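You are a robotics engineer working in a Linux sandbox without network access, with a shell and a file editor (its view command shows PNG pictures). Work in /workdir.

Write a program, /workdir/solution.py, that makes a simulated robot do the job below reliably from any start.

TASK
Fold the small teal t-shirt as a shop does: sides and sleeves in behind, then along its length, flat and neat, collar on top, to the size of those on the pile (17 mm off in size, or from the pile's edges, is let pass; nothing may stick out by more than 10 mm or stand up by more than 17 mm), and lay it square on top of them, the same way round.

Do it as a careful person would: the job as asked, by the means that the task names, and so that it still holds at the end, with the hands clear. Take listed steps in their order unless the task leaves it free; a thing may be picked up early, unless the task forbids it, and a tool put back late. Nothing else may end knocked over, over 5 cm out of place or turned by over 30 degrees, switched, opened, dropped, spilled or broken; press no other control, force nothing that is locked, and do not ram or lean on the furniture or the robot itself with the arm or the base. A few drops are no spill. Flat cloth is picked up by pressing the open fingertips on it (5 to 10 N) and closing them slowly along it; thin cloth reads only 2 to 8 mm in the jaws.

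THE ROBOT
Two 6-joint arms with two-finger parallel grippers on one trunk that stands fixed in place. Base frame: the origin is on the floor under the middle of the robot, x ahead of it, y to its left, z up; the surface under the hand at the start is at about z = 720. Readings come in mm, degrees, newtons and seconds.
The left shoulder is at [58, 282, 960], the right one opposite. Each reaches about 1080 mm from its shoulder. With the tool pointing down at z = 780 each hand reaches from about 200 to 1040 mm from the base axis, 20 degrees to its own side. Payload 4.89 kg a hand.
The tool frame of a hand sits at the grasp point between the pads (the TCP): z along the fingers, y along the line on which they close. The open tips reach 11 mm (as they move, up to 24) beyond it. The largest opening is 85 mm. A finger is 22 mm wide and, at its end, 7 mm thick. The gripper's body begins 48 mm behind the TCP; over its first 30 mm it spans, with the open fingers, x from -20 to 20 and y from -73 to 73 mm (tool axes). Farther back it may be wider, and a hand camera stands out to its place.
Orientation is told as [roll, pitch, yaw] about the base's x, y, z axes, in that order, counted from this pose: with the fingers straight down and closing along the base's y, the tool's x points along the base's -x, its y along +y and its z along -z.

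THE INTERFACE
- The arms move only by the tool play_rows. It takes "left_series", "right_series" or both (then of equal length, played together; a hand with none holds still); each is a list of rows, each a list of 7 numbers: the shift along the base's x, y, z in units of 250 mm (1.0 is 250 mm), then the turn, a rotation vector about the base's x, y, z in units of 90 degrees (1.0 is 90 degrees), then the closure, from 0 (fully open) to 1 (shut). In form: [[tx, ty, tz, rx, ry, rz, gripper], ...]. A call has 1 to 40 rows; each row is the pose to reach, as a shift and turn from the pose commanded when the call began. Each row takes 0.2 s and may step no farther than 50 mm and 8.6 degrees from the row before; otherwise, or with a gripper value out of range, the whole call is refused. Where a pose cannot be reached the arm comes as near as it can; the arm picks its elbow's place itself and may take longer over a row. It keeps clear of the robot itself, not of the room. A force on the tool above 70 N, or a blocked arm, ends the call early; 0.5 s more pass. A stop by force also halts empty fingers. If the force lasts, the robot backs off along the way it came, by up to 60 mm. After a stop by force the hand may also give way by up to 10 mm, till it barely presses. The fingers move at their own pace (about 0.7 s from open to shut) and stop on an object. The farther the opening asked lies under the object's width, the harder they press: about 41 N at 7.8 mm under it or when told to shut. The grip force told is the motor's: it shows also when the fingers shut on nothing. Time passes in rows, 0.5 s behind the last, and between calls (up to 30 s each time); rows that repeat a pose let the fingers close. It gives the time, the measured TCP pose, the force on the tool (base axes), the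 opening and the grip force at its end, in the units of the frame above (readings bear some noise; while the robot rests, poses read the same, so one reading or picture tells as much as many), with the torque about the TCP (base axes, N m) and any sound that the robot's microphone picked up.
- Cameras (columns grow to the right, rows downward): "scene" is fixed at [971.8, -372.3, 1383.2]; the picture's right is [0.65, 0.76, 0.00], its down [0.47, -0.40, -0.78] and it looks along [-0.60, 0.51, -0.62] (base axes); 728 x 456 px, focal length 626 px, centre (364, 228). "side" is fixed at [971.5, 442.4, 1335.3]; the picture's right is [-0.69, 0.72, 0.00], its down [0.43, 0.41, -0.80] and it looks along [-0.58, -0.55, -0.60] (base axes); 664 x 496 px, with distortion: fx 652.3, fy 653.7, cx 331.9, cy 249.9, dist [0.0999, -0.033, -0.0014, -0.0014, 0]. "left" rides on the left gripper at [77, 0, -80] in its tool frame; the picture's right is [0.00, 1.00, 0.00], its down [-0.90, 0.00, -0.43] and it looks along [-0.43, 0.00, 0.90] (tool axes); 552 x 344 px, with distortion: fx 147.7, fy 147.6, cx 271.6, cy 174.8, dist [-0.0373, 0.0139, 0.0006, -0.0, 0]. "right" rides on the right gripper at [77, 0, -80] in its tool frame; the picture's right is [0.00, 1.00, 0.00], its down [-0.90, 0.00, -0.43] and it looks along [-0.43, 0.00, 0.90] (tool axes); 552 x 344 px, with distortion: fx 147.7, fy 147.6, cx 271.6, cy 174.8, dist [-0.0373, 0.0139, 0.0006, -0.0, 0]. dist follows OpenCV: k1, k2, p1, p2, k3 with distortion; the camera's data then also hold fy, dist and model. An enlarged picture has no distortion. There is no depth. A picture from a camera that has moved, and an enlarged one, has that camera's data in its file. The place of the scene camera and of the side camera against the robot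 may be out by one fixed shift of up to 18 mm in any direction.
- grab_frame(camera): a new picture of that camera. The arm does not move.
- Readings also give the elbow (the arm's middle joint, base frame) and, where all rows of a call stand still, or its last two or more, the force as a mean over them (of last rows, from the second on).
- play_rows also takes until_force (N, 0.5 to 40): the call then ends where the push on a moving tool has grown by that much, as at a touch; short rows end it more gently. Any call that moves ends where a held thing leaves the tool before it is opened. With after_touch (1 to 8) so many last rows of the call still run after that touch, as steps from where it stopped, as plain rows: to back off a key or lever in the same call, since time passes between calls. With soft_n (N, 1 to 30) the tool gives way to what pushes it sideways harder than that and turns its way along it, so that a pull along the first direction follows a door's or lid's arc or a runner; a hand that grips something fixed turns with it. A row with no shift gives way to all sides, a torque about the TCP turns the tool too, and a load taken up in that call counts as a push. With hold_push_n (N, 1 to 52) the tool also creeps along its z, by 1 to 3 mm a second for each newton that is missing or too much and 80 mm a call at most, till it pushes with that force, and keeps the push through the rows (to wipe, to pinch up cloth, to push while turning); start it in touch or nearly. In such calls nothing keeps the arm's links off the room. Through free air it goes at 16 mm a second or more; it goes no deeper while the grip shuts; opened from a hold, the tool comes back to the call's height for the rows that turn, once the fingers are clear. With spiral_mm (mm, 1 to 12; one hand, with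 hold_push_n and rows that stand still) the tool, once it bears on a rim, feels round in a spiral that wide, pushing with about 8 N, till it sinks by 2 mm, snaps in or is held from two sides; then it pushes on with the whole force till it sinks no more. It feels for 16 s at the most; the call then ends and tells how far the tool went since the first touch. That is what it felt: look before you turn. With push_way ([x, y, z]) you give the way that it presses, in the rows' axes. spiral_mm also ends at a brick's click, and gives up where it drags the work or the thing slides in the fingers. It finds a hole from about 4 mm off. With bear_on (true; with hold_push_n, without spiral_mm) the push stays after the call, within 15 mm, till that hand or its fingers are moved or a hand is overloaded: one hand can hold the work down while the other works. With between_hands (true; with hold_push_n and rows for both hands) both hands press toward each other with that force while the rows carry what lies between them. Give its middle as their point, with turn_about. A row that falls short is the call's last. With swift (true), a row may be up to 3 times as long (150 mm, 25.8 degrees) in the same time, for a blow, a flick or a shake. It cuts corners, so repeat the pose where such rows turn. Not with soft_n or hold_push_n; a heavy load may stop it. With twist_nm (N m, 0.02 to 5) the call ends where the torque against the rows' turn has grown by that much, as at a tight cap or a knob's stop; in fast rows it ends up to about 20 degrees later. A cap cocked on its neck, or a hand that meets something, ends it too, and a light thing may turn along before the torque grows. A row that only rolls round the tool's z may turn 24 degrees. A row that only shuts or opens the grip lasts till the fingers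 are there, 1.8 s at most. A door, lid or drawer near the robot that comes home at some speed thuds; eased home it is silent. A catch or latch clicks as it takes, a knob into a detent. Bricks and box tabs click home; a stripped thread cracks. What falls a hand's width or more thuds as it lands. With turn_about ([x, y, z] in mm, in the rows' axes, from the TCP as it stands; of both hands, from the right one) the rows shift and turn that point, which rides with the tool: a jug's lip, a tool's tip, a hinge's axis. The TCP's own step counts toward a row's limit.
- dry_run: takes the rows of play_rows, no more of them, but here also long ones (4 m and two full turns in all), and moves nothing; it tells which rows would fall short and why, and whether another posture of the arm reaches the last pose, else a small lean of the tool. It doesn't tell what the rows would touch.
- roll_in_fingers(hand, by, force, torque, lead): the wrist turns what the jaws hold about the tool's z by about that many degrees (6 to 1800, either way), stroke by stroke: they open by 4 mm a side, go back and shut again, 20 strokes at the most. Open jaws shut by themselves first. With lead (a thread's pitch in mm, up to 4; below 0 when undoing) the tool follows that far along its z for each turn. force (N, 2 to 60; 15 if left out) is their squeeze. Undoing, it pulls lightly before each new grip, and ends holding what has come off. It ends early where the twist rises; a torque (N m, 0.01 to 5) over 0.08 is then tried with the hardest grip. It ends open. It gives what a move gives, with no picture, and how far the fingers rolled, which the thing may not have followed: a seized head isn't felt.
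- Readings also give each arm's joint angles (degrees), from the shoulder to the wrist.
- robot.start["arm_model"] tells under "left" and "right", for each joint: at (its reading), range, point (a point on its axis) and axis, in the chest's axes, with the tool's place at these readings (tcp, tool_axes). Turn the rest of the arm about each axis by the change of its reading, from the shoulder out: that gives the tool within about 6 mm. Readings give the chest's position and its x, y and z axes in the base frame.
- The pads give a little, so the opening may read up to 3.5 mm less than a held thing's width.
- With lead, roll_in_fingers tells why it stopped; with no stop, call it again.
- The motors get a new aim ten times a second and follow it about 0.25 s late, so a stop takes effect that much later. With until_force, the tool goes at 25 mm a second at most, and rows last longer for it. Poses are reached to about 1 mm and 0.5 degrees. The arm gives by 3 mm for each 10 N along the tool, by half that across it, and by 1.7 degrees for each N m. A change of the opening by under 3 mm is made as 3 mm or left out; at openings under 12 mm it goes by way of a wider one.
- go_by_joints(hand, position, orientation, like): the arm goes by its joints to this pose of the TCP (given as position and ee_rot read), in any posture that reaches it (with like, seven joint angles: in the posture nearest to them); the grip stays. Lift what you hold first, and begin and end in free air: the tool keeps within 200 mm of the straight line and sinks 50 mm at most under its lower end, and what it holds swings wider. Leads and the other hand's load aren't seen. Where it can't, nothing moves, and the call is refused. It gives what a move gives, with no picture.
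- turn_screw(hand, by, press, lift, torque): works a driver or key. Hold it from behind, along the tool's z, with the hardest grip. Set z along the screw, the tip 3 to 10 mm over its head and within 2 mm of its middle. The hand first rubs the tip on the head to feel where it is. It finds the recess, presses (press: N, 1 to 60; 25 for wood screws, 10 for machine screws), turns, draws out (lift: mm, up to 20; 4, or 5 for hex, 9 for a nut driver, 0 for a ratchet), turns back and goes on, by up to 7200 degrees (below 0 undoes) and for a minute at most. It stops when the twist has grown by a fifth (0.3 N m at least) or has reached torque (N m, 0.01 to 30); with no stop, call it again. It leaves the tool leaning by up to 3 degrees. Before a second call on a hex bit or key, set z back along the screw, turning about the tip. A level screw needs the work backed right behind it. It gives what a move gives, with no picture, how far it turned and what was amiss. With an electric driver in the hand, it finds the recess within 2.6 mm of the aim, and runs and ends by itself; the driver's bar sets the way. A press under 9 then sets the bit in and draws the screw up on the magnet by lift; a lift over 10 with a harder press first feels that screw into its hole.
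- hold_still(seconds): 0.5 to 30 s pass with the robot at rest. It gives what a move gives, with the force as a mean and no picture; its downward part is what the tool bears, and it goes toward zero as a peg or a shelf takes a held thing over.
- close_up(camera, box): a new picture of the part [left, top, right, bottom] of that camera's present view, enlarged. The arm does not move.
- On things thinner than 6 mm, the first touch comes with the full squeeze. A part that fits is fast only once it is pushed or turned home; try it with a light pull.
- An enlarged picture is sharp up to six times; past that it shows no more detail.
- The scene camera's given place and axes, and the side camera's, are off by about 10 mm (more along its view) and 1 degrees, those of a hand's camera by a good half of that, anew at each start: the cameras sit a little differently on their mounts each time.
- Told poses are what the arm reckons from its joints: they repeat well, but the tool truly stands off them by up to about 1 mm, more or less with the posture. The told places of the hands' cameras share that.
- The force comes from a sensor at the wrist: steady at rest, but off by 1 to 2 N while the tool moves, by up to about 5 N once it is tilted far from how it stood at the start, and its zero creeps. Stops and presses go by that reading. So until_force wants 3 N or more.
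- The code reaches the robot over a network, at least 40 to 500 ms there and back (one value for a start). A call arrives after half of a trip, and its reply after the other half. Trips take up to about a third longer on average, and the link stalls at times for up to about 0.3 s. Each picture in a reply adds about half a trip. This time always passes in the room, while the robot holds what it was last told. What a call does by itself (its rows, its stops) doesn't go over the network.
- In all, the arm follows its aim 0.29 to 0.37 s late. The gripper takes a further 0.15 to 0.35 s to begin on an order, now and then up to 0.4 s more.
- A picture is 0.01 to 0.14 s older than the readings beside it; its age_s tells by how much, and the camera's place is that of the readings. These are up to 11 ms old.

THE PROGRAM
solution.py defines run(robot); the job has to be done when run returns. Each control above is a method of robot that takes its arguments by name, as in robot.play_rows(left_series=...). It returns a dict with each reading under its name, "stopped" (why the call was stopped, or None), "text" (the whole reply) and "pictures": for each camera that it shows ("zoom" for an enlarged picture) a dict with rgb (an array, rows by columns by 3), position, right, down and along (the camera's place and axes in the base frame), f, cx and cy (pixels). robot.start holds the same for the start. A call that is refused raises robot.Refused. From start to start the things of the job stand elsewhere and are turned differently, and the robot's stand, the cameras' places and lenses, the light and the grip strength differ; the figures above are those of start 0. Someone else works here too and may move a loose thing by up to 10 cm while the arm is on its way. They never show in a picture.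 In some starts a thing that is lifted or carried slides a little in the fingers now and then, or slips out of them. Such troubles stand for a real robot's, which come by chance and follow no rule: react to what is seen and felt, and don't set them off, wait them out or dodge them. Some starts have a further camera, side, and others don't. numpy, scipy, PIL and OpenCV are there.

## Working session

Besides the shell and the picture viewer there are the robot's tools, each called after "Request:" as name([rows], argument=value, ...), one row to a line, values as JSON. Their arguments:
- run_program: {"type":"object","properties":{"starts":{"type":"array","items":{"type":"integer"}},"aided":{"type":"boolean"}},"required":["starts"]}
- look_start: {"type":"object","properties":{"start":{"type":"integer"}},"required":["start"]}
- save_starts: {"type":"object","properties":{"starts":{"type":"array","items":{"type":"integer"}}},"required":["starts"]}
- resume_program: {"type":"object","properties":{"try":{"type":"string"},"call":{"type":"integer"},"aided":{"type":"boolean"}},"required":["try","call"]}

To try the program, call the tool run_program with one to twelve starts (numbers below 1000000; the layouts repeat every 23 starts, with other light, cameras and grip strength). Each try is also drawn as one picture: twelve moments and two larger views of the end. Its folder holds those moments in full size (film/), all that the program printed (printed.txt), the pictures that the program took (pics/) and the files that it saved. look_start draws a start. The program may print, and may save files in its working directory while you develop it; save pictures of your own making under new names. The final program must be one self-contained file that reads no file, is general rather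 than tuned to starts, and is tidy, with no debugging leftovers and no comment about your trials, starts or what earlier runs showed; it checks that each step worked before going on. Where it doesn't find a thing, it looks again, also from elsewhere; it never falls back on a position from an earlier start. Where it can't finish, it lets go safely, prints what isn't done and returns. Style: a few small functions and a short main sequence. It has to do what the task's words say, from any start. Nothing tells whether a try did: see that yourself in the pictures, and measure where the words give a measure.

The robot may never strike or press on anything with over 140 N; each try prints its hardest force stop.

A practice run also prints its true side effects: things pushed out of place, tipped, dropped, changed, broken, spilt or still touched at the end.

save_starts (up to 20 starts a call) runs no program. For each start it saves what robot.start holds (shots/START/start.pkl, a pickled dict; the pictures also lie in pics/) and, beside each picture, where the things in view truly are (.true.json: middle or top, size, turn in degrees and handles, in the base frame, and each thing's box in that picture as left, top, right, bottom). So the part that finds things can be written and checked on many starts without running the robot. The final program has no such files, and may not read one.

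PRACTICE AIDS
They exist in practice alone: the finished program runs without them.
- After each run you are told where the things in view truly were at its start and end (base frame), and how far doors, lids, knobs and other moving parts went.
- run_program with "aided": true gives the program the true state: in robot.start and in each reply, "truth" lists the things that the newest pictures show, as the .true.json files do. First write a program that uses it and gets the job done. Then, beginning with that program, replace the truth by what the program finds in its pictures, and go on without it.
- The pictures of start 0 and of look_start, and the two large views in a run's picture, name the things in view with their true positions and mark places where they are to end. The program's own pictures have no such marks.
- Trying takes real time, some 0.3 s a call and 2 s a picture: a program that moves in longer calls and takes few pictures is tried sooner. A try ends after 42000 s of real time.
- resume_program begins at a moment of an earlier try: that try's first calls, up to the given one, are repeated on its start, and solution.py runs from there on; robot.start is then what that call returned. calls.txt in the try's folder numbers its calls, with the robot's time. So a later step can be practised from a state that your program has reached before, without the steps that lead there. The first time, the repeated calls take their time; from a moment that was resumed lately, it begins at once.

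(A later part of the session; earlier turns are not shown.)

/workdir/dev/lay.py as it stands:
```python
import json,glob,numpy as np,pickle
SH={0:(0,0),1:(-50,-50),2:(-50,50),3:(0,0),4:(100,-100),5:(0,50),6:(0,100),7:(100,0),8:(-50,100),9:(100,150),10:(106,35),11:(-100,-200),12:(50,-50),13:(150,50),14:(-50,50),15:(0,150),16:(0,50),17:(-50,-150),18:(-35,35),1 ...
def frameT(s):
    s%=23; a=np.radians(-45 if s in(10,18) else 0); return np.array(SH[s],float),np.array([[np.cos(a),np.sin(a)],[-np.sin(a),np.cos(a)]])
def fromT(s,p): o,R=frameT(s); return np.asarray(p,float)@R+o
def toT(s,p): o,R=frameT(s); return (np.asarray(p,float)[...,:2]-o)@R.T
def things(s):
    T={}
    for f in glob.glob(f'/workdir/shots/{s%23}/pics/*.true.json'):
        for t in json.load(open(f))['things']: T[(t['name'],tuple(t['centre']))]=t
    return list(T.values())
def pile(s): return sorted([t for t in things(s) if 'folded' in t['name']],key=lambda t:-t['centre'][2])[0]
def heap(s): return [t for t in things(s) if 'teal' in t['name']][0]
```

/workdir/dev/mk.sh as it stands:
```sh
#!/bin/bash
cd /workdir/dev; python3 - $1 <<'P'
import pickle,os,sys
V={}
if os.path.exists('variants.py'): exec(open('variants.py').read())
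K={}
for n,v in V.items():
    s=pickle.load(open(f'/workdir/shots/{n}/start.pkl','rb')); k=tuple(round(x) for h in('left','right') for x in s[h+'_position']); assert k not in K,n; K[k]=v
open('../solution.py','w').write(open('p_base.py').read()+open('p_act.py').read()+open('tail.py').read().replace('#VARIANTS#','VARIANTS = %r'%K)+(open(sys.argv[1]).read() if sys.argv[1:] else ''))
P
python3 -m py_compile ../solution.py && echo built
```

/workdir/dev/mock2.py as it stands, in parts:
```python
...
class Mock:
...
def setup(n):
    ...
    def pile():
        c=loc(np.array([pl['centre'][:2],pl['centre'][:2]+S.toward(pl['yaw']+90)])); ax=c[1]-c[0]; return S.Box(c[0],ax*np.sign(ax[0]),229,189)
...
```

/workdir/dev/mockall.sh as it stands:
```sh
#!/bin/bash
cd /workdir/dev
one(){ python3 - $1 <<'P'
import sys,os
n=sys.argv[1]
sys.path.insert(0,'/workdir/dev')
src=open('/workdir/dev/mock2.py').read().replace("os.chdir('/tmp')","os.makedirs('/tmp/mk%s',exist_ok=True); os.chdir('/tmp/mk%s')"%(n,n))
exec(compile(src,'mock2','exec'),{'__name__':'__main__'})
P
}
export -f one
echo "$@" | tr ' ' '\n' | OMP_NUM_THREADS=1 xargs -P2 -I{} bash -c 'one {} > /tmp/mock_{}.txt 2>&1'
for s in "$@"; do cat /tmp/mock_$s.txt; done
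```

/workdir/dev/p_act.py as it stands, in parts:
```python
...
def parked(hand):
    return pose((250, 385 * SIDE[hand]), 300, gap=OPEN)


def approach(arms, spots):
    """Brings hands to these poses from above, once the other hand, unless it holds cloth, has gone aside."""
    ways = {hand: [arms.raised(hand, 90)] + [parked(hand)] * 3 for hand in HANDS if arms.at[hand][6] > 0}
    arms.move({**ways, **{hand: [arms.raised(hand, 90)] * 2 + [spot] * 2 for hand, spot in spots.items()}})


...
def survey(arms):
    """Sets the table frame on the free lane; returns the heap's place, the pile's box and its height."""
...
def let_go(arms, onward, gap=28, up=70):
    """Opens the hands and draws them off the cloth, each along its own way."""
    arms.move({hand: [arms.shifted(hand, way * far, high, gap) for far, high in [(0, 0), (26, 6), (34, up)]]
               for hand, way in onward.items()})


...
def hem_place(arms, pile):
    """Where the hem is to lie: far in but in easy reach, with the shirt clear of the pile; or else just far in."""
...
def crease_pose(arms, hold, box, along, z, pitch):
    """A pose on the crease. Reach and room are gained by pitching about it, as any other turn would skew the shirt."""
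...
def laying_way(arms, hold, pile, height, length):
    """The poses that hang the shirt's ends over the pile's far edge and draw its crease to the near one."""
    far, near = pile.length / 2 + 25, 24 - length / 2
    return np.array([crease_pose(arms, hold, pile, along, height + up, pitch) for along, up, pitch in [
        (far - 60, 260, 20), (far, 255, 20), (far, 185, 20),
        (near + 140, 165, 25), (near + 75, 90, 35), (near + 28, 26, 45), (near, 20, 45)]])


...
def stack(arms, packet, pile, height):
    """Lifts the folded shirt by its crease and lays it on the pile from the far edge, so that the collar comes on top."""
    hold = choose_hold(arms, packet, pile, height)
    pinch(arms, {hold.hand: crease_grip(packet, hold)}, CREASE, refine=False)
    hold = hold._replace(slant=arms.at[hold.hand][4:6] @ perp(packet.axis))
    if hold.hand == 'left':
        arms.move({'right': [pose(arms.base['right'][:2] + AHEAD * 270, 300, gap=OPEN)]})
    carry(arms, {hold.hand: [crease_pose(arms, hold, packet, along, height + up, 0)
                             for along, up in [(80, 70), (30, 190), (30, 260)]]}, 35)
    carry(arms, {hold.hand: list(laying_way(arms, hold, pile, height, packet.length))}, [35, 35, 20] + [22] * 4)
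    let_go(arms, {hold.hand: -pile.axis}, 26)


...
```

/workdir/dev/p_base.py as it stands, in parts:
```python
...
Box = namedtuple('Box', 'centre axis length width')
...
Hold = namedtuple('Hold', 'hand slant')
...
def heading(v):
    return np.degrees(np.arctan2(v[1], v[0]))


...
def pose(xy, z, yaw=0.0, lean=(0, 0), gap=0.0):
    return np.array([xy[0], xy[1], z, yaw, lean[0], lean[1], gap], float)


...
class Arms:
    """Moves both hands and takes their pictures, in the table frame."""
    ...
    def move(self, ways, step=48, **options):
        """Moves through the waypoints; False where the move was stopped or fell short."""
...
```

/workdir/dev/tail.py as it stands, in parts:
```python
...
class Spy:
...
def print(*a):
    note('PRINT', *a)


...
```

```bash
cd /workdir/dev; cat > pk2.py <<'E'
import sys,os,numpy as np,itertools
from mock2 import *
os.chdir('/tmp')
R={}
for n in (9,15,8,6):
    S,m,st,loc=setup(n); arms=S.Arms(S.Spy(m)); heap,pile,h=S.survey(arms); end,lane=S.hem_place(arms,pile)
    packet=S.Box(np.array([end+10-439+112,lane]),S.AHEAD,222,170); hold=S.Hold('left',-4 if n==9 else 0)
    for spot in itertools.product((150,250,350),(50,120,200),(150,300,550)):
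        arms.move({hh:[S.parked(hh)] for hh in S.HANDS}); m.warn.clear()
        arms.move({'right':[S.pose(arms.base['right'][:2]+spot[:2],spot[2],gap=85)]})
        arms.move({'left':[S.crease_pose(arms,hold,packet,30,h+260,0)]+list(S.laying_way(arms,hold,pile,h,222))})
        S.let_go(arms,{'left':-pile.axis},26)
        S.approach(arms,{'right':S.pose(pile.centre-pile.axis*74,h+55,S.heading(pile.axis)+90,gap=45)})
        w=[(v[0],k) for _,_,W in m.warn for k,v in W.items()]
        R.setdefault(spot,[]).append(min(w,default=(20,'')))
for k,v in sorted(R.items(),key=lambda kv:-min(kv[1])[0])[:10]: print(k,v)
E
time python3 pk2.py
```

```text
(250, 200, 550) [(16, 'chest right'), (16, 'chest right'), (16, 'chest right'), (16, 'chest right')]
(150, 200, 300) [(17, 'chest right'), (18, 'chest right'), (15, 'chest right'), (18, 'chest right')]
(150, 200, 550) [(17, 'chest right'), (18, 'chest right'), (15, 'chest right'), (18, 'chest right')]
(150, 120, 300) [(12, 'chest right'), (14, 'chest right'), (12, 'wall right 2'), (14, 'chest right')]
(150, 120, 550) [(12, 'chest right'), (14, 'chest right'), (12, 'wall right 2'), (14, 'chest right')]
(350, 200, 550) [(20, ''), (10, 'wall right 2'), (20, ''), (20, '')]
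(150, 120, 150) [(12, 'chest right'), (12, 'wall right 2'), (9, 'wall right 2'), (14, 'chest right')]
(250, 120, 300) [(12, 'chest right'), (1, 'wall right 2'), (12, 'chest right'), (12, 'chest right')]
(350, 120, 550) [(11, 'wall right 2'), (-2, 'wall right 2'), (8, 'wall right 2'), (19, 'wall right 2')]
(250, 50, 550) [(1, 'wall right 2'), (-5, 'wall right 2'), (0, 'wall right 2'), (20, '')]
real	0m13.942s
user	0m14.024s
sys	0m0.120s
```

```bash
cd /workdir/dev; sed -i "s/pose(arms.base\['right'\]\[:2\] + AHEAD \* 270, 300, gap=OPEN)/pose(arms.base['right'][:2] + (280, 200), 550, gap=OPEN)/" p_act.py; ./mk.sh; ./mockall.sh 9 15 | grep -v "wall right 1"; TUNE="dict(one=1)" ./mockall.sh 19 21 13 9; grep -v "      T " /tmp/mk10/log.txt | sed -n 18,125p | cut -c1-190 | sed 's/\[[0-9]*s t=[0-9.]*\]//; s/F\[[^]]*\]//g'
```

```text
built
== 9 t 263 calls 135 origin [430. 125.] packet [231. 170.] ['hem_place (390, -90)', 'hold left -4 [40, 57, 50, 25, 35, 45, 45] 0'] 
   27 hang_and_lay {'pile right 7': (12, 22)}
== 15 t 265 calls 135 origin [430. 134.] packet [231. 170.] ['hem_place (420, 0)', 'hold left 0 [20, 20, 20, 25, 35, 45, 45] 0'] 
   21 open_up>take_heap>pinch>approach {'arms43': (13, 20)}
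   24 hang_and_lay {'arms43': (16, 4)}
   39 hang_and_lay {'pile right 6': (12, 17)}
== 19 t 239 calls 135 origin [430. 100.] packet [229. 170.] ['hem_place (480, 0)', 'hold right 0 [20, 20, 20, 25, 35, 45, 45] 0'] 
== 21 t 231 calls 140 origin [430. 134.] packet [229. 170.] ['hem_place (480, 0)', 'hold right 0 [20, 20, 20, 25, 35, 45, 45] 0'] 
== 13 t 243 calls 135 origin [430. 134.] packet [231. 170.] ['hem_place (390, -90)', 'hold right 0 [20, 20, 20, 25, 26, 16, 10] 0'] 
   39 hang_and_lay {'pile right 6': (2, 17)}
   59 hang_and_lay {'pile right 6': (13, 17)}
== 9 t 261 calls 136 origin [430. 125.] packet [229. 170.] ['hem_place (390, -90)', 'hold left -4 [40, 57, 50, 25, 35, 45, 45] 0'] 
   27 hang_and_lay {'pile right 7': (12, 22)}
   126 pat>pat {'wall right 1': (10, 27)}
   127 pat>pat>approach {'wall right 1': (14, 0)}
   128 pat>pat {'wall right 1': (13, 23)}
   129 pat>pat>approach {'wall right 1': (16, 0)}
   130 pat>pat {'wall right 1': (9, 37)}
   131 pat>pat>approach {'wall right 1': (9, 0)}
14 close_up right survey>look_at_pile>view_from
   = look_at_pile Box(centre=([ 297.61, -348.05]), axis=([0.99, 0.16]), length=229, width=189)
15  survey>view_from>approach l[250 385 300 0 31 7]  w85.0 r[298 -178 350 0 0 0]  w85.0  
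16 close_up right survey>view_from
17  survey>look_at_pile>view_from>approach l[250 385 300 0 31 7]  w85.0 r[298 -308 380 0 0 0]  w85.0  
18 close_up right survey>look_at_pile>view_from
   = look_at_pile Box(centre=([ 297.61, -348.05]), axis=([0.99, 0.16]), length=229, width=189)
FRAME [[492.3, -186.8, 720.0], -45.0, {"left": [0.0, 0.0, 0.0, 0.0, 0.0, 0.0], "right": [0.0, 0.0, 0.0, 0.0, 0.0, 0.0]}]
   = survey (([271.83, -53.2 ]), Box(centre=([ 297.61, -401.25]), axis=([0.99, 0.16]), length=229, width=189), 62)
   = hem_place (430, 0)
19  fold>spread>look>view_from>approach l[250 385 300 0 34 9]  w85.0 r[272 -53 330 0 0 0]  w85.0  
20 close_up right fold>spread>look>view_from
21  spread>open_up>take_heap>pinch>approach l[182 -36 109 -23 7 -3]  w45.0 r[359 -110 109 157 -7 3]  w45.0  
22  open_up>take_heap>pinch>touch_down l[182 -36 -1 -23 7 -3]  w45.0 r[359 -110 -1 157 -7 3]  w45.0  
   = touch_down {'left': np.int64(5), 'right': np.int64(5)}
23  fold>spread>open_up>take_heap>pinch l[182 -36 16 -23 7 -3]  w3 r[359 -110 16 157 -7 3]  w3  
24  hang_and_lay l[0 96 450 -90 0 0]  w3 r[0 -96 450 90 0 0]  w3  
25  spread>open_up>hang_and_lay l[0 110 450 -90 0 0]  w3 r[0 -110 450 90 0 0]  w3 force 
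26 dry 
27  hang_and_lay l[310 107 8 -90 33 -1]  w3 r[310 -107 8 90 -15 0]  w3  
28  spread>open_up>hang_and_lay l[310 100 8 -90 34 -1]  w3 r[310 -100 8 90 -15 0]  w3  
29  fold>spread>open_up>let_go l[344 100 78 -90 47 -1]  w44.0  
30  spread>open_up>look>view_from>approach l[110 100 385 0 7 0]  w85.0  
31 close_up left fold>spread>open_up>look>view_from
32  fold>spread>open_up>pinch>approach l[316 235 109 0 39 0]  w40.0  
33 close_up left spread>open_up>pinch>seen_closely
   = seen_closely Grip(edge=([298., 243.]), outward=([0., 1.]), yaw=0, lean=([0., 0.]))
34  spread>open_up>pinch>touch_down l[304 235 -1 0 34 0]  w40.0  
   = touch_down {'left': np.int64(5)}
35  fold>spread>open_up>pinch l[304 235 16 0 34 0]  w3  
36  hang_and_lay l[0 185 450 -90 0 0]  w3 r[0 -185 450 90 0 0]  w3  
37  open_up>lay_out>hang_and_lay l[0 199 450 -90 0 0]  w3 r[0 -199 450 90 0 0]  w3 force 
38 dry short
39 dry short
40 dry short
41 dry 
42  hang_and_lay l[310 197 8 -90 34 3]  w3 r[310 -197 8 90 -15 0]  w3  
43  open_up>lay_out>hang_and_lay l[310 190 8 -90 34 3]  w3 r[310 -190 8 90 -15 0]  w3  
44  fold>spread>open_up>lay_out>let_go l[344 190 158 -90 48 4]  w32.0 r[344 -190 158 90 -15 0]  w32.0  
45  fold>spread>look>view_from>approach l[250 385 300 0 34 9]  w85.0 r[190 0 385 0 0 0]  w85.0  
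46 close_up right fold>spread>look>view_from
47  fold>spread>turn_by_hem>pinch>approach l[250 385 300 0 34 9]  w85.0 r[59 141 109 90 5 0]  w32.0  
48 close_up right spread>turn_by_hem>pinch>seen_closely
   = seen_closely Grip(edge=([ 55., 141.]), outward=([-1., -0.]), yaw=90, lean=([0., 0.]))
49  spread>turn_by_hem>pinch>touch_down r[59 141 -1 90 5 0]  w32.0  
   = touch_down {'right': np.int64(5)}
50  fold>spread>turn_by_hem>pinch r[59 141 16 90 5 0]  w3  
51  fold>spread>turn_by_hem r[284 -139 120 5 0 15]  w3  
52  fold>spread>turn_by_hem>view_from>approach l[55 -159 150 90 0 -15]  w32.0  
53 close_up left fold>spread>turn_by_hem>view_from
54  fold>spread>turn_by_hem>pinch>approach l[59 -149 109 90 5 -15]  w32.0  
55 close_up left spread>turn_by_hem>pinch>seen_closely
   = seen_closely Grip(edge=([  55., -143.]), outward=([-1., -0.]), yaw=90, lean=([ -0., -15.]))
56  spread>turn_by_hem>pinch>touch_down l[59 -149 -1 90 5 -15]  w32.0  
   = touch_down {'left': np.int64(5)}
57  fold>spread>turn_by_hem>pinch l[59 -149 16 90 5 -15]  w3  
58  fold>spread>turn_by_hem l[172 -29 450 -90 27 -4]  w3 r[172 -259 450 -90 0 0]  w3  
59  hang_and_lay l[0 130 450 -90 0 0]  w3 r[0 -130 450 -90 0 0]  w3  
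60  turn_by_hem>lay_out>hang_and_lay l[0 144 450 -90 0 0]  w3 r[0 -144 450 -90 0 0]  w3 force 
61 dry 
62  hang_and_lay l[310 142 8 -90 34 1]  w3 r[310 -142 8 -90 -15 0]  w3  
63  turn_by_hem>lay_out>hang_and_lay l[310 135 8 -90 34 1]  w3 r[310 -135 8 -90 -15 0]  w3  
64  fold>spread>turn_by_hem>lay_out>let_go l[344 135 158 -90 47 1]  w32.0 r[344 -135 158 -90 -15 0]  w32.0  
65  drawn>draw_on>pinch>approach l[250 385 300 0 34 9]  w85.0 r[316 0 109 90 -5 0]  w32.0  
66 close_up right drawn>draw_on>pinch>seen_closely
   = seen_closely Grip(edge=([320.,  -1.]), outward=([1., 0.]), yaw=90, lean=([0., 0.]))
67  drawn>draw_on>pinch>touch_down r[316 -1 -1 90 -5 0]  w32.0  
   = touch_down {'right': np.int64(5)}
68  spread>drawn>draw_on>pinch r[316 -1 16 90 -5 0]  w3  
69  drawn>draw_on r[430 0 8 90 -15 0]  w3  
70  spread>drawn>draw_on>let_go r[464 0 108 90 -15 0]  w32.0  
71  fold>spread>look>view_from>approach l[250 385 300 0 34 9]  w85.0 r[230 0 385 0 0 0]  w85.0  
72 close_up right fold>spread>look>view_from
   = body Box(centre=array([220.58,  -1.  ]), axis=array([-1., -0.]), length=np.float64(441.84000000000015), width=np.float64(318.0000000000001)) left 86.5
73  fold_side>fold_side>fold_edge>pinch>approach l[250 385 300 0 34 9]  w85.0 r[387 155 109 0 0 -2]  w32.0  
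74 close_up right fold_side>fold_edge>pinch>seen_closely
   = seen_closely Grip(edge=([386.18, 157.  ]), outward=([-0.,  1.]), yaw=0, lean=([0., 0.]))
75  fold_side>fold_edge>pinch>touch_down r[386 154 -1 0 0 -2]  w32.0  
   = touch_down {'right': np.int64(5)}
76  fold_sides>fold_side>fold_side>fold_edge>pinch r[386 140 16 0 0 -2]  w3  
77  turn_over r[383 11 16 0 0 25]  w3  
78  fold>fold_sides>fold_side>fold_side>let_go r[383 -23 86 0 0 25]  w28.0  
79  fold_side>fold_side>look>view_from>approach l[221 -1 385 0 29 -4]  w85.0 r[250 -385 300 0 0 0]  w85.0  
80 close_up left fold_sides>fold_side>fold_side>look>view_from
81  fold_side>fold_side>fold_sleeve>pinch>approach l[115 232 109 0 0 -3]  w32.0 r[250 -385 300 0 0 0]  w85.0  
82 close_up left fold_side>fold_sleeve>pinch>seen_closely
   = seen_closely Grip(edge=([112.94, 239.  ]), outward=([-0.,  1.]), yaw=0, lean=([0., 0.]))
83  fold_side>fold_sleeve>pinch>touch_down l[113 234 -1 0 0 -3]  w32.0  
   = touch_down {'left': np.int64(5)}
84  fold_sides>fold_side>fold_side>fold_sleeve>pinch l[113 224 16 0 0 -3]  w3  
85  turn_over l[92 -33 24 0 0 0]  w3  
86 grab_frame left fold>fold_sides>fold_side>fold_side>fold_sleeve>wide_picture
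87  fold_side>fold_side>fold_sleeve l[92 -34 24 0 0 0]  w3  
88 grab_frame left fold>fold_sides>fold_side>fold_side>fold_sleeve>wide_picture
89  fold_side>fold_side>fold_sleeve l[92 -35 24 0 0 45]  w3  
90  fold>fold_sides>fold_side>fold_side>let_go l[92 -69 94 0 -2 39]  w28.0  
91  fold_side>fold_side>look>view_from>approach l[221 -1 385 0 29 -4]  w85.0 r[250 -385 300 0 0 0]  w85.0  
92 close_up left fold_sides>fold_side>fold_side>look>view_from
   = bounds [87, 87, 87, 87, 87, 87]
   = body Box(centre=array([220.58,  -1.  ]), axis=array([-1., -0.]), length=np.float64(441.84000000000015), width=np.float64(318.0000000000001)) right 86.2
93  fold_side>fold_side>fold_edge>pinch>approach l[250 385 300 0 34 9]  w85.0 r[387 -157 109 0 0 2]  w32.0  
94 close_up right fold_side>fold_edge>pinch>seen_closely
   = seen_closely Grip(edge=([ 386.18, -159.  ]), outward=([ 0., -1.]), yaw=0, lean=([0., 0.]))
95  fold_side>fold_edge>pinch>touch_down r[386 -156 -1 0 0 2]  w32.0  
   = touch_down {'right': np.int64(5)}
96  fold_sides>fold_side>fold_side>fold_edge>pinch r[386 -142 16 0 0 2]  w3  
97  turn_over r[383 -13 16 0 0 -25]  w3  
98  fold>fold_sides>fold_side>fold_side>let_go r[383 21 86 0 0 -25]  w28.0  
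```

Request:
save_starts(starts=[1022,1045,1099,1008,1010])

```text
shots/1022: start.pkl, pics/000_scene.true.json, pics/000_right.true.json, pics/000_left.true.json, pics/000_side.true.json
shots/1045: start.pkl, pics/000_scene.true.json, pics/000_right.true.json, pics/000_left.true.json, pics/000_side.true.json
shots/1099: start.pkl, pics/000_scene.true.json, pics/000_right.true.json, pics/000_left.true.json, pics/000_side.true.json
shots/1008: start.pkl, pics/000_scene.true.json, pics/000_right.true.json, pics/000_left.true.json, pics/000_side.true.json
shots/1010: start.pkl, pics/000_scene.true.json, pics/000_right.true.json, pics/000_left.true.json, pics/000_side.true.json
```

```bash
cd /workdir/dev; cat > variants.py <<'E'
V={1022:dict(one=1),1045:dict(one=1,pull=1),1099:dict(one=1),1008:dict(one=1),1010:dict(one=1)}
E
./mk.sh; cp p_act.py p_act_031.py; cp p_base.py p_base_031.py; cp tail.py tail_031.py
```

```text
built
```

Request:
run_program(starts=[999,1022,1045,1076,1099,1044,1004,1048,989,993,1008,1010], aided=true)

```text
start 999: the program ran to its end; ended at 395 s after 157 calls; force stops 0; side effects: none; picture: runs/032_start999/film.png
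truly, at the start (base frame, mm): small teal t-shirt middle [652.0, -416.0, 746.0], its own corners (two of the hem, then the upper outer ends) [[662.0, -432.0, 721.0], [669.0, -366.0, 721.0], [673.0, -324.0, 725.0], [661.0, -515.0, 721.0]], the middle of its top edge [720.0, -324.0, 721.0], 24% lying open; folded t-shirt middle [419.0, -681.0, 772.0], turned -126.0 degrees; folded t-shirt middle [423.0, -678.0, 751.0], turned -125.0 degrees; folded t-shirt middle [425.0, -686.0, 730.0], turned -128.0 degrees
truly, at the end (base frame, mm): small teal t-shirt middle [433.0, -685.0, 796.0], its own corners (two of the hem, then the upper outer ends) [[539.0, -690.0, 789.0], [442.0, -714.0, 783.0], [479.0, -810.0, 745.0], [454.0, -696.0, 791.0]], the middle of its top edge [488.0, -753.0, 784.0], 26% lying open; folded t-shirt middle [419.0, -681.0, 772.0], turned -126.0 degrees; folded t-shirt middle [423.0, -678.0, 751.0], turned -125.0 degrees; walnut peg middle [966.0, -94.0, 737.0], turned -135.0 degrees; walnut peg middle [933.0, -127.0, 737.0], turned -135.0 degrees; walnut peg middle [901.0, -159.0, 737.0], turned -135.0 degrees; folded t-shirt middle [425.0, -686.0, 730.0], turned -128.0 degrees; walnut peg middle [1001.0, -130.0, 737.0], turned -135.0 degrees; walnut peg middle [969.0, -162.0, 737.0], turned -135.0 degrees; raised panel middle [864.0, -51.0, 729.0], turned -135.0 degrees; peg holder middle [951.0, -145.0, 729.0], turned -135.0 degrees; walnut peg middle [936.0, -195.0, 737.0], turned -135.0 degrees; raised panel middle [799.0, 14.0, 729.0], turned -135.0 degrees

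start 1022: the program ran to its end; ended at 319 s after 140 calls; force stops 0; side effects: kt tee on the floor; picture: runs/032_start1022/film.png
truly, at the start (base frame, mm): small teal t-shirt middle [652.0, -416.0, 746.0], its own corners (two of the hem, then the upper outer ends) [[662.0, -432.0, 721.0], [669.0, -366.0, 721.0], [673.0, -324.0, 725.0], [661.0, -515.0, 721.0]], the middle of its top edge [720.0, -324.0, 721.0], 24% lying open; folded t-shirt middle [419.0, -681.0, 772.0], turned -126.0 degrees; folded t-shirt middle [423.0, -678.0, 751.0], turned -125.0 degrees; folded t-shirt middle [425.0, -686.0, 730.0], turned -128.0 degrees; raised panel middle [799.0, 14.0, 729.0], turned -135.0 degrees; raised panel middle [864.0, -51.0, 729.0], turned -135.0 degrees
truly, at the end (base frame, mm): small teal t-shirt middle [439.0, -136.0, 27.0], its own corners (two of the hem, then the upper outer ends) [[431.0, -34.0, 2.0], [370.0, -172.0, 51.0], [340.0, -51.0, 11.0], [408.0, -69.0, 1.0]], the middle of its top edge [451.0, -206.0, 2.0], 20% lying open; folded t-shirt middle [419.0, -681.0, 772.0], turned -126.0 degrees; folded t-shirt middle [423.0, -678.0, 751.0], turned -125.0 degrees; walnut peg middle [966.0, -94.0, 737.0], turned -135.0 degrees; walnut peg middle [933.0, -127.0, 737.0], turned -135.0 degrees; walnut peg middle [901.0, -159.0, 737.0], turned -135.0 degrees; walnut peg middle [1001.0, -130.0, 737.0], turned -135.0 degrees; walnut peg middle [969.0, -162.0, 737.0], turned -135.0 degrees; folded t-shirt middle [425.0, -686.0, 730.0], turned -128.0 degrees; walnut peg middle [936.0, -195.0, 737.0], turned -135.0 degrees; peg holder middle [951.0, -145.0, 729.0], turned -135.0 degrees; raised panel middle [864.0, -51.0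, 729.0], turned -135.0 degrees; raised panel middle [799.0, 14.0, 729.0], turned -135.0 degrees

start 1045: the program ran to its end; ended at 338 s after 150 calls; force stops 0; side effects: none; picture: runs/032_start1045/film.png
truly, at the start (base frame, mm): small teal t-shirt middle [652.0, -416.0, 746.0], its own corners (two of the hem, then the upper outer ends) [[662.0, -432.0, 721.0], [669.0, -366.0, 721.0], [673.0, -324.0, 725.0], [661.0, -515.0, 721.0]], the middle of its top edge [720.0, -324.0, 721.0], 24% lying open; folded t-shirt middle [419.0, -681.0, 772.0], turned -126.0 degrees; folded t-shirt middle [423.0, -678.0, 751.0], turned -125.0 degrees; folded t-shirt middle [425.0, -686.0, 730.0], turned -128.0 degrees; raised panel middle [799.0, 14.0, 729.0], turned -135.0 degrees; raised panel middle [864.0, -51.0, 729.0], turned -135.0 degrees
truly, at the end (base frame, mm): small teal t-shirt middle [413.0, -677.0, 795.0], its own corners (two of the hem, then the upper outer ends) [[502.0, -702.0, 787.0], [469.0, -736.0, 786.0], [480.0, -684.0, 791.0], [406.0, -751.0, 800.0]], the middle of its top edge [518.0, -739.0, 783.0], 28% lying open; folded t-shirt middle [419.0, -681.0, 772.0], turned -126.0 degrees; folded t-shirt middle [423.0, -678.0, 751.0], turned -125.0 degrees; walnut peg middle [966.0, -94.0, 737.0], turned -135.0 degrees; walnut peg middle [933.0, -127.0, 737.0], turned -135.0 degrees; walnut peg middle [901.0, -159.0, 737.0], turned -135.0 degrees; walnut peg middle [1001.0, -130.0, 737.0], turned -135.0 degrees; walnut peg middle [969.0, -162.0, 737.0], turned -135.0 degrees; folded t-shirt middle [425.0, -686.0, 730.0], turned -128.0 degrees; raised panel middle [864.0, -51.0, 729.0], turned -135.0 degrees;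 peg holder middle [951.0, -145.0, 729.0], turned -135.0 degrees; walnut peg middle [936.0, -195.0, 737.0], turned -135.0 degrees; raised panel middle [799.0, 14.0, 729.0], turned -135.0 degrees

start 1076: the program ran to its end; ended at 323 s after 150 calls; force stops 0; side effects: none; picture: runs/032_start1076/film.png
truly, at the start (base frame, mm): small teal t-shirt middle [471.0, -440.0, 746.0], its own corners (two of the hem, then the upper outer ends) [[472.0, -459.0, 721.0], [510.0, -404.0, 721.0], [533.0, -369.0, 725.0], [432.0, -531.0, 721.0]], the middle of its top edge [575.0, -391.0, 721.0], 24% lying open; folded t-shirt middle [316.0, -627.0, 772.0], turned -134.0 degrees; folded t-shirt middle [318.0, -627.0, 751.0], turned -133.0 degrees; raised panel middle [658.0, 14.0, 729.0], turned -135.0 degrees; folded t-shirt middle [316.0, -635.0, 730.0], turned -135.0 degrees; raised panel middle [723.0, -51.0, 729.0], turned -135.0 degrees; walnut peg middle [759.0, -160.0, 737.0], turned -135.0 degrees; walnut peg middle [792.0, -127.0, 737.0], turned -135.0 degrees; walnut peg middle [795.0, -195.0, 737.0], turned -135.0 degrees; walnut peg middle [825.0, -94.0, 737.0], turned -135.0 degrees
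truly, at the end (base frame, mm): small teal t-shirt middle [309.0, -626.0, 794.0], its own corners (two of the hem, then the upper outer ends) [[413.0, -666.0, 788.0], [374.0, -700.0, 789.0], [337.0, -693.0, 792.0], [299.0, -687.0, 800.0]], the middle of its top edge [402.0, -677.0, 785.0], 26% lying open; folded t-shirt middle [316.0, -627.0, 772.0], turned -134.0 degrees; folded t-shirt middle [318.0, -627.0, 751.0], turned -133.0 degrees; walnut peg middle [825.0, -94.0, 737.0], turned -135.0 degrees; walnut peg middle [792.0, -127.0, 737.0], turned -135.0 degrees; walnut peg middle [860.0, -130.0, 737.0], turned -135.0 degrees; walnut peg middle [827.0, -162.0, 737.0], turned -135.0 degrees; folded t-shirt middle [316.0, -635.0, 730.0], turned -135.0 degrees; walnut peg middle [759.0, -160.0, 737.0], turned -135.0 degrees; peg holder middle [810.0, -145.0, 729.0], turned -135.0 degrees; walnut peg middle [795.0, -195.0, 737.0], turned -135.0 degrees; raised panel middle [723.0, -51.0, 729.0], turned -135.0 degrees; raised panel middle [658.0, 14.0, 729.0], turned -135.0 degrees

start 1099: the program ran to its end; ended at 306 s after 144 calls; force stops 0; side effects: none; picture: runs/032_start1099/film.png
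truly, at the start (base frame, mm): small teal t-shirt middle [471.0, -440.0, 746.0], its own corners (two of the hem, then the upper outer ends) [[472.0, -459.0, 721.0], [510.0, -404.0, 721.0], [533.0, -369.0, 725.0], [432.0, -531.0, 721.0]], the middle of its top edge [575.0, -391.0, 721.0], 24% lying open; folded t-shirt middle [316.0, -627.0, 772.0], turned -134.0 degrees; folded t-shirt middle [318.0, -627.0, 751.0], turned -133.0 degrees; folded t-shirt middle [316.0, -635.0, 730.0], turned -135.0 degrees; raised panel middle [658.0, 14.0, 729.0], turned -135.0 degrees; raised panel middle [723.0, -51.0, 729.0], turned -135.0 degrees; walnut peg middle [759.0, -160.0, 737.0], turned -135.0 degrees; walnut peg middle [792.0, -127.0, 737.0], turned -135.0 degrees
truly, at the end (base frame, mm): small teal t-shirt middle [309.0, -625.0, 794.0], its own corners (two of the hem, then the upper outer ends) [[380.0, -677.0, 790.0], [360.0, -693.0, 788.0], [346.0, -676.0, 791.0], [301.0, -706.0, 797.0]], the middle of its top edge [401.0, -700.0, 784.0], 27% lying open; folded t-shirt middle [316.0, -627.0, 772.0], turned -134.0 degrees; folded t-shirt middle [318.0, -627.0, 751.0], turned -133.0 degrees; walnut peg middle [825.0, -94.0, 737.0], turned -135.0 degrees; walnut peg middle [792.0, -127.0, 737.0], turned -135.0 degrees; walnut peg middle [860.0, -130.0, 737.0], turned -135.0 degrees; folded t-shirt middle [316.0, -635.0, 730.0], turned -135.0 degrees; walnut peg middle [827.0, -162.0, 737.0], turned -135.0 degrees; walnut peg middle [759.0, -160.0, 737.0], turned -135.0 degrees; peg holder middle [810.0, -145.0, 729.0], turned -135.0 degrees; walnut peg middle [795.0, -195.0, 737.0], turned -135.0 degrees; raised panel middle [723.0, -51.0, 729.0], turned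 -135.0 degrees

start 1044: the program ran to its end; ended at 336 s after 144 calls; force stops 0; side effects: none; picture: runs/032_start1044/film.png
truly, at the start (base frame, mm): small teal t-shirt middle [805.0, 252.0, 746.0], its own corners (two of the hem, then the upper outer ends) [[819.0, 239.0, 721.0], [811.0, 306.0, 721.0], [805.0, 347.0, 725.0], [836.0, 158.0, 721.0]], the middle of its top edge [851.0, 358.0, 721.0], 24% lying open; folded t-shirt middle [824.0, -130.0, 772.0], turned -79.0 degrees; folded t-shirt middle [824.0, -125.0, 751.0], turned -78.0 degrees; raised panel middle [605.0, 625.0, 729.0], turned -90.0 degrees; folded t-shirt middle [831.0, -130.0, 730.0], turned -81.0 degrees; raised panel middle [697.0, 625.0, 729.0], turned -90.0 degrees
truly, at the end (base frame, mm): small teal t-shirt middle [817.0, -126.0, 795.0], its own corners (two of the hem, then the upper outer ends) [[907.0, -67.0, 790.0], [895.0, -130.0, 787.0], [898.0, -151.0, 792.0], [858.0, -177.0, 796.0]], the middle of its top edge [930.0, -90.0, 783.0], 27% lying open; folded t-shirt middle [823.0, -131.0, 772.0], turned -80.0 degrees; folded t-shirt middle [823.0, -126.0, 751.0], turned -78.0 degrees; walnut peg middle [800.0, 666.0, 737.0], turned -90.0 degrees; walnut peg middle [800.0, 620.0, 737.0], turned -90.0 degrees; walnut peg middle [850.0, 666.0, 737.0], turned -90.0 degrees; walnut peg middle [850.0, 620.0, 737.0], turned -90.0 degrees; walnut peg middle [800.0, 574.0, 737.0], turned -90.0 degrees; folded t-shirt middle [831.0, -130.0, 730.0], turned -81.0 degrees; peg holder middle [825.0, 620.0, 729.0], turned -90.0 degrees; walnut peg middle [850.0, 574.0, 737.0], turned -90.0 degrees; raised panel middle [697.0, 625.0, 729.0], turned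 -90.0 degrees; raised panel middle [605.0, 625.0, 729.0], turned -90.0 degrees

start 1004: the program ran to its end; ended at 342 s after 146 calls; force stops 0; side effects: none; picture: runs/032_start1004/film.png
truly, at the start (base frame, mm): small teal t-shirt middle [719.0, 147.0, 746.0], its own corners (two of the hem, then the upper outer ends) [[738.0, 148.0, 721.0], [683.0, 187.0, 721.0], [649.0, 211.0, 725.0], [810.0, 107.0, 721.0]], the middle of its top edge [672.0, 252.0, 721.0], 24% lying open; folded t-shirt middle [707.0, -79.0, 772.0], turned -57.0 degrees; folded t-shirt middle [704.0, -84.0, 751.0], turned -56.0 degrees; folded t-shirt middle [713.0, -86.0, 730.0], turned -59.0 degrees; raised panel middle [505.0, 625.0, 729.0], turned -90.0 degrees; walnut peg middle [700.0, 574.0, 737.0], turned -90.0 degrees; raised panel middle [597.0, 625.0, 729.0], turned -90.0 degrees; walnut peg middle [750.0, 574.0, 737.0], turned -90.0 degrees; walnut peg middle [700.0, 620.0, 737.0], turned -90.0 degrees
truly, at the end (base frame, mm): small teal t-shirt middle [702.0, -81.0, 794.0], its own corners (two of the hem, then the upper outer ends) [[760.0, -5.0, 784.0], [807.0, -57.0, 788.0], [708.0, -14.0, 801.0], [764.0, -103.0, 803.0]], the middle of its top edge [789.0, -6.0, 784.0], 27% lying open; folded t-shirt middle [707.0, -79.0, 772.0], turned -57.0 degrees; folded t-shirt middle [704.0, -84.0, 751.0], turned -56.0 degrees; walnut peg middle [700.0, 666.0, 737.0], turned -90.0 degrees; walnut peg middle [700.0, 620.0, 737.0], turned -90.0 degrees; walnut peg middle [750.0, 666.0, 737.0], turned -90.0 degrees; walnut peg middle [750.0, 620.0, 737.0], turned -90.0 degrees; folded t-shirt middle [713.0, -86.0, 730.0], turned -59.0 degrees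; walnut peg middle [700.0, 574.0, 737.0], turned -90.0 degrees; peg holder middle [725.0, 620.0, 729.0], turned -90.0 degrees; walnut peg middle [750.0, 574.0, 737.0], turned -90.0 degrees; raised panel middle [597.0, 625.0, 729.0], turned -90.0 degrees

start 1048: the program ran to its end; ended at 348 s after 139 calls; force stops 0; side effects: none; picture: runs/032_start1048/film.png
truly, at the start (base frame, mm): small teal t-shirt middle [784.0, 91.0, 746.0], its own corners (two of the hem, then the upper outer ends) [[801.0, 82.0, 721.0], [775.0, 144.0, 721.0], [758.0, 182.0, 725.0], [840.0, 9.0, 721.0]], the middle of its top edge [799.0, 205.0, 721.0], 24% lying open; folded t-shirt middle [807.0, -228.0, 772.0], turned -59.0 degrees; folded t-shirt middle [805.0, -233.0, 751.0], turned -58.0 degrees; raised panel middle [655.0, 525.0, 729.0], turned -90.0 degrees; folded t-shirt middle [814.0, -235.0, 730.0], turned -61.0 degrees; raised panel middle [747.0, 525.0, 729.0], turned -90.0 degrees; walnut peg middle [850.0, 474.0, 737.0], turned -90.0 degrees
truly, at the end (base frame, mm): small teal t-shirt middle [816.0, -232.0, 795.0], its own corners (two of the hem, then the upper outer ends) [[851.0, -157.0, 787.0], [890.0, -236.0, 790.0], [868.0, -209.0, 793.0], [898.0, -240.0, 796.0]], the middle of its top edge [923.0, -187.0, 770.0], 28% lying open; folded t-shirt middle [807.0, -228.0, 772.0], turned -59.0 degrees; folded t-shirt middle [805.0, -233.0, 751.0], turned -58.0 degrees; walnut peg middle [850.0, 566.0, 737.0], turned -90.0 degrees; walnut peg middle [850.0, 520.0, 737.0], turned -90.0 degrees; walnut peg middle [900.0, 566.0, 737.0], turned -90.0 degrees; walnut peg middle [900.0, 520.0, 737.0], turned -90.0 degrees; folded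 t-shirt middle [814.0, -235.0, 730.0], turned -61.0 degrees; walnut peg middle [850.0, 474.0, 737.0], turned -90.0 degrees; peg holder middle [875.0, 520.0, 729.0], turned -90.0 degrees; walnut peg middle [900.0, 474.0, 737.0], turned -90.0 degrees; raised panel middle [747.0, 525.0, 729.0], turned -90.0 degrees; raised panel middle [655.0, 525.0, 729.0], turned -90.0 degrees

start 989: the program ran to its end; ended at 304 s after 140 calls; force stops 0; side effects: none; picture: runs/032_start989/film.png
truly, at the start (base frame, mm): small teal t-shirt middle [700.0, 25.0, 746.0], its own corners (two of the hem, then the upper outer ends) [[716.0, 13.0, 721.0], [699.0, 78.0, 721.0], [688.0, 119.0, 725.0], [743.0, -65.0, 721.0]], the middle of its top edge [732.0, 135.0, 721.0], 24% lying open; folded t-shirt middle [754.0, -290.0, 772.0], turned -97.0 degrees; folded t-shirt middle [752.0, -295.0, 751.0], turned -96.0 degrees; folded t-shirt middle [757.0, -303.0, 730.0], turned -99.0 degrees; walnut peg middle [700.0, 424.0, 737.0], turned -90.0 degrees; walnut peg middle [750.0, 424.0, 737.0], turned -90.0 degrees; walnut peg middle [700.0, 470.0, 737.0], turned -90.0 degrees; walnut peg middle [750.0, 470.0, 737.0], turned -90.0 degrees; peg holder middle [725.0, 470.0, 729.0], turned -90.0 degrees; walnut peg middle [700.0, 516.0, 737.0], turned -90.0 degrees; walnut peg middle [750.0, 516.0, 737.0], turned -90.0 degrees; raised panel middle [597.0, 475.0, 729.0], turned -90.0 degrees; raised panel middle [505.0, 475.0, 729.0], turned -90.0 degrees
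truly, at the end (base frame, mm): small teal t-shirt middle [747.0, -285.0, 795.0], its own corners (two of the hem, then the upper outer ends) [[849.0, -266.0, 787.0], [842.0, -303.0, 791.0], [810.0, -283.0, 793.0], [781.0, -356.0, 794.0]], the middle of its top edge [857.0, -285.0, 787.0], 26% lying open; folded t-shirt middle [754.0, -290.0, 772.0], turned -97.0 degrees; folded t-shirt middle [752.0, -295.0, 751.0], turned -96.0 degrees; walnut peg middle [700.0, 470.0, 737.0], turned -90.0 degrees; walnut peg middle [700.0, 516.0, 737.0], turned -90.0 degrees; walnut peg middle [700.0, 424.0, 737.0], turned -90.0 degrees; walnut peg middle [750.0, 470.0, 737.0], turned -90.0 degrees; walnut peg middle [750.0, 516.0, 737.0], turned -90.0 degrees; walnut peg middle [750.0, 424.0, 737.0], turned -90.0 degrees; peg holder middle [725.0, 470.0, 729.0], turned -90.0 degrees; folded t-shirt middle [757.0, -303.0, 730.0], turned -99.0 degrees; raised panel middle [597.0, 475.0, 729.0], turned -90.0 degrees; raised panel middle [505.0, 475.0, 729.0], turned -90.0 degrees

start 993: the program ran to its end; ended at 313 s after 138 calls; force stops 0; side effects: none; picture: runs/032_start993/film.png
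truly, at the start (base frame, mm): small teal t-shirt middle [733.0, -87.0, 746.0], its own corners (two of the hem, then the upper outer ends) [[749.0, -97.0, 721.0], [727.0, -34.0, 721.0], [712.0, 6.0, 725.0], [784.0, -172.0, 721.0]], the middle of its top edge [755.0, 26.0, 721.0], 24% lying open; folded t-shirt middle [757.0, -342.0, 772.0], turned -96.0 degrees; folded t-shirt middle [755.0, -346.0, 751.0], turned -95.0 degrees; folded t-shirt middle [761.0, -354.0, 730.0], turned -97.0 degrees; raised panel middle [605.0, 375.0, 729.0], turned -90.0 degrees; raised panel middle [697.0, 375.0, 729.0], turned -90.0 degrees
truly, at the end (base frame, mm): small teal t-shirt middle [748.0, -345.0, 794.0], its own corners (two of the hem, then the upper outer ends) [[866.0, -305.0, 787.0], [836.0, -376.0, 789.0], [800.0, -289.0, 794.0], [768.0, -410.0, 795.0]], the middle of its top edge [862.0, -364.0, 784.0], 26% lying open; folded t-shirt middle [757.0, -342.0, 772.0], turned -96.0 degrees; folded t-shirt middle [755.0, -346.0, 751.0], turned -95.0 degrees; walnut peg middle [800.0, 416.0, 737.0], turned -90.0 degrees; walnut peg middle [800.0, 370.0, 737.0], turned -90.0 degrees; walnut peg middle [850.0, 416.0, 737.0], turned -90.0 degrees; walnut peg middle [850.0, 370.0, 737.0], turned -90.0 degrees; folded t-shirt middle [761.0, -354.0, 730.0], turned -97.0 degrees; walnut peg middle [800.0, 324.0, 737.0], turned -90.0 degrees; peg holder middle [825.0, 370.0, 729.0], turned -90.0 degrees; walnut peg middle [850.0, 324.0, 737.0], turned -90.0 degrees; raised panel middle [697.0, 375.0, 729.0], turned -90.0 degrees; raised panel middle [605.0, 375.0, 729.0], turned -90.0 degrees

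start 1008: the program ran to its end; ended at 279 s after 138 calls; force stops 0; side effects: none; picture: runs/032_start1008/film.png
truly, at the start (base frame, mm): small teal t-shirt middle [643.0, -96.0, 746.0], its own corners (two of the hem, then the upper outer ends) [[660.0, -102.0, 721.0], [625.0, -45.0, 721.0], [603.0, -10.0, 725.0], [710.0, -168.0, 721.0]], the middle of its top edge [640.0, 19.0, 721.0], 24% lying open; walnut peg middle [700.0, 324.0, 737.0], turned -90.0 degrees; walnut peg middle [700.0, 370.0, 737.0], turned -90.0 degrees; raised panel middle [597.0, 375.0, 729.0], turned -90.0 degrees; walnut peg middle [750.0, 324.0, 737.0], turned -90.0 degrees; walnut peg middle [750.0, 370.0, 737.0], turned -90.0 degrees; walnut peg middle [700.0, 416.0, 737.0], turned -90.0 degrees; peg holder middle [725.0, 370.0, 729.0], turned -90.0 degrees; raised panel middle [505.0, 375.0, 729.0], turned -90.0 degrees; walnut peg middle [750.0, 416.0, 737.0], turned -90.0 degrees; folded t-shirt middle [757.0, -414.0, 772.0], turned -93.0 degrees; folded t-shirt middle [756.0, -416.0, 751.0], turned -92.0 degrees
truly, at the end (base frame, mm): small teal t-shirt middle [761.0, -418.0, 796.0], its own corners (two of the hem, then the upper outer ends) [[820.0, -426.0, 792.0], [831.0, -443.0, 787.0], [817.0, -428.0, 795.0], [879.0, -354.0, 760.0]], the middle of its top edge [867.0, -422.0, 784.0], 27% lying open; folded t-shirt middle [757.0, -414.0, 772.0], turned -93.0 degrees; folded t-shirt middle [756.0, -416.0, 751.0], turned -92.0 degrees; walnut peg middle [700.0, 370.0, 737.0], turned -90.0 degrees; walnut peg middle [700.0, 416.0, 737.0], turned -90.0 degrees; walnut peg middle [700.0, 324.0, 737.0], turned -90.0 degrees; walnut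 peg middle [750.0, 370.0, 737.0], turned -90.0 degrees; walnut peg middle [750.0, 416.0, 737.0], turned -90.0 degrees; walnut peg middle [750.0, 324.0, 737.0], turned -90.0 degrees; peg holder middle [725.0, 370.0, 729.0], turned -90.0 degrees; folded t-shirt middle [762.0, -424.0, 730.0], turned -95.0 degrees; raised panel middle [597.0, 375.0, 729.0], turned -90.0 degrees; raised panel middle [505.0, 375.0, 729.0], turned -90.0 degrees

start 1010: the program ran to its end; ended at 330 s after 140 calls; force stops 0; side effects: none; picture: runs/032_start1010/film.png
truly, at the start (base frame, mm): small teal t-shirt middle [659.0, -21.0, 746.0], its own corners (two of the hem, then the upper outer ends) [[675.0, -33.0, 721.0], [658.0, 32.0, 721.0], [647.0, 73.0, 725.0], [702.0, -111.0, 721.0]], the middle of its top edge [692.0, 89.0, 721.0], 24% lying open; folded t-shirt middle [650.0, -293.0, 772.0], turned -90.0 degrees; folded t-shirt middle [651.0, -292.0, 751.0], turned -88.0 degrees; folded t-shirt middle [655.0, -299.0, 730.0], turned -91.0 degrees; walnut peg middle [650.0, 374.0, 737.0], turned -90.0 degrees; walnut peg middle [700.0, 374.0, 737.0], turned -90.0 degrees; walnut peg middle [650.0, 420.0, 737.0], turned -90.0 degrees; raised panel middle [547.0, 425.0, 729.0], turned -90.0 degrees; walnut peg middle [700.0, 420.0, 737.0], turned -90.0 degrees; peg holder middle [675.0, 420.0, 729.0], turned -90.0 degrees; raised panel middle [455.0, 425.0, 729.0], turned -90.0 degrees; walnut peg middle [650.0, 466.0, 737.0], turned -90.0 degrees; walnut peg middle [700.0, 466.0, 737.0], turned -90.0 degrees
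truly, at the end (base frame, mm): small teal t-shirt middle [643.0, -292.0, 795.0], its own corners (two of the hem, then the upper outer ends) [[722.0, -267.0, 787.0], [731.0, -298.0, 787.0], [695.0, -223.0, 784.0], [687.0, -361.0, 797.0]], the middle of its top edge [768.0, -295.0, 780.0], 26% lying open; folded t-shirt middle [650.0, -293.0, 772.0], turned -90.0 degrees; folded t-shirt middle [651.0, -292.0, 751.0], turned -88.0 degrees; walnut peg middle [650.0, 466.0, 737.0], turned -90.0 degrees; walnut peg middle [650.0, 420.0, 737.0], turned -90.0 degrees; walnut peg middle [700.0, 466.0, 737.0], turned -90.0 degrees; walnut peg middle [700.0, 420.0, 737.0], turned -90.0 degrees; folded t-shirt middle [655.0, -299.0, 730.0], turned -91.0 degrees; walnut peg middle [650.0, 374.0, 737.0], turned -90.0 degrees; peg holder middle [675.0, 420.0, 729.0], turned -90.0 degrees; walnut peg middle [700.0, 374.0, 737.0], turned -90.0 degrees; raised panel middle [547.0, 425.0, 729.0], turned -90.0 degrees; raised panel middle [455.0, 425.0, 729.0], turned -90.0 degrees
```

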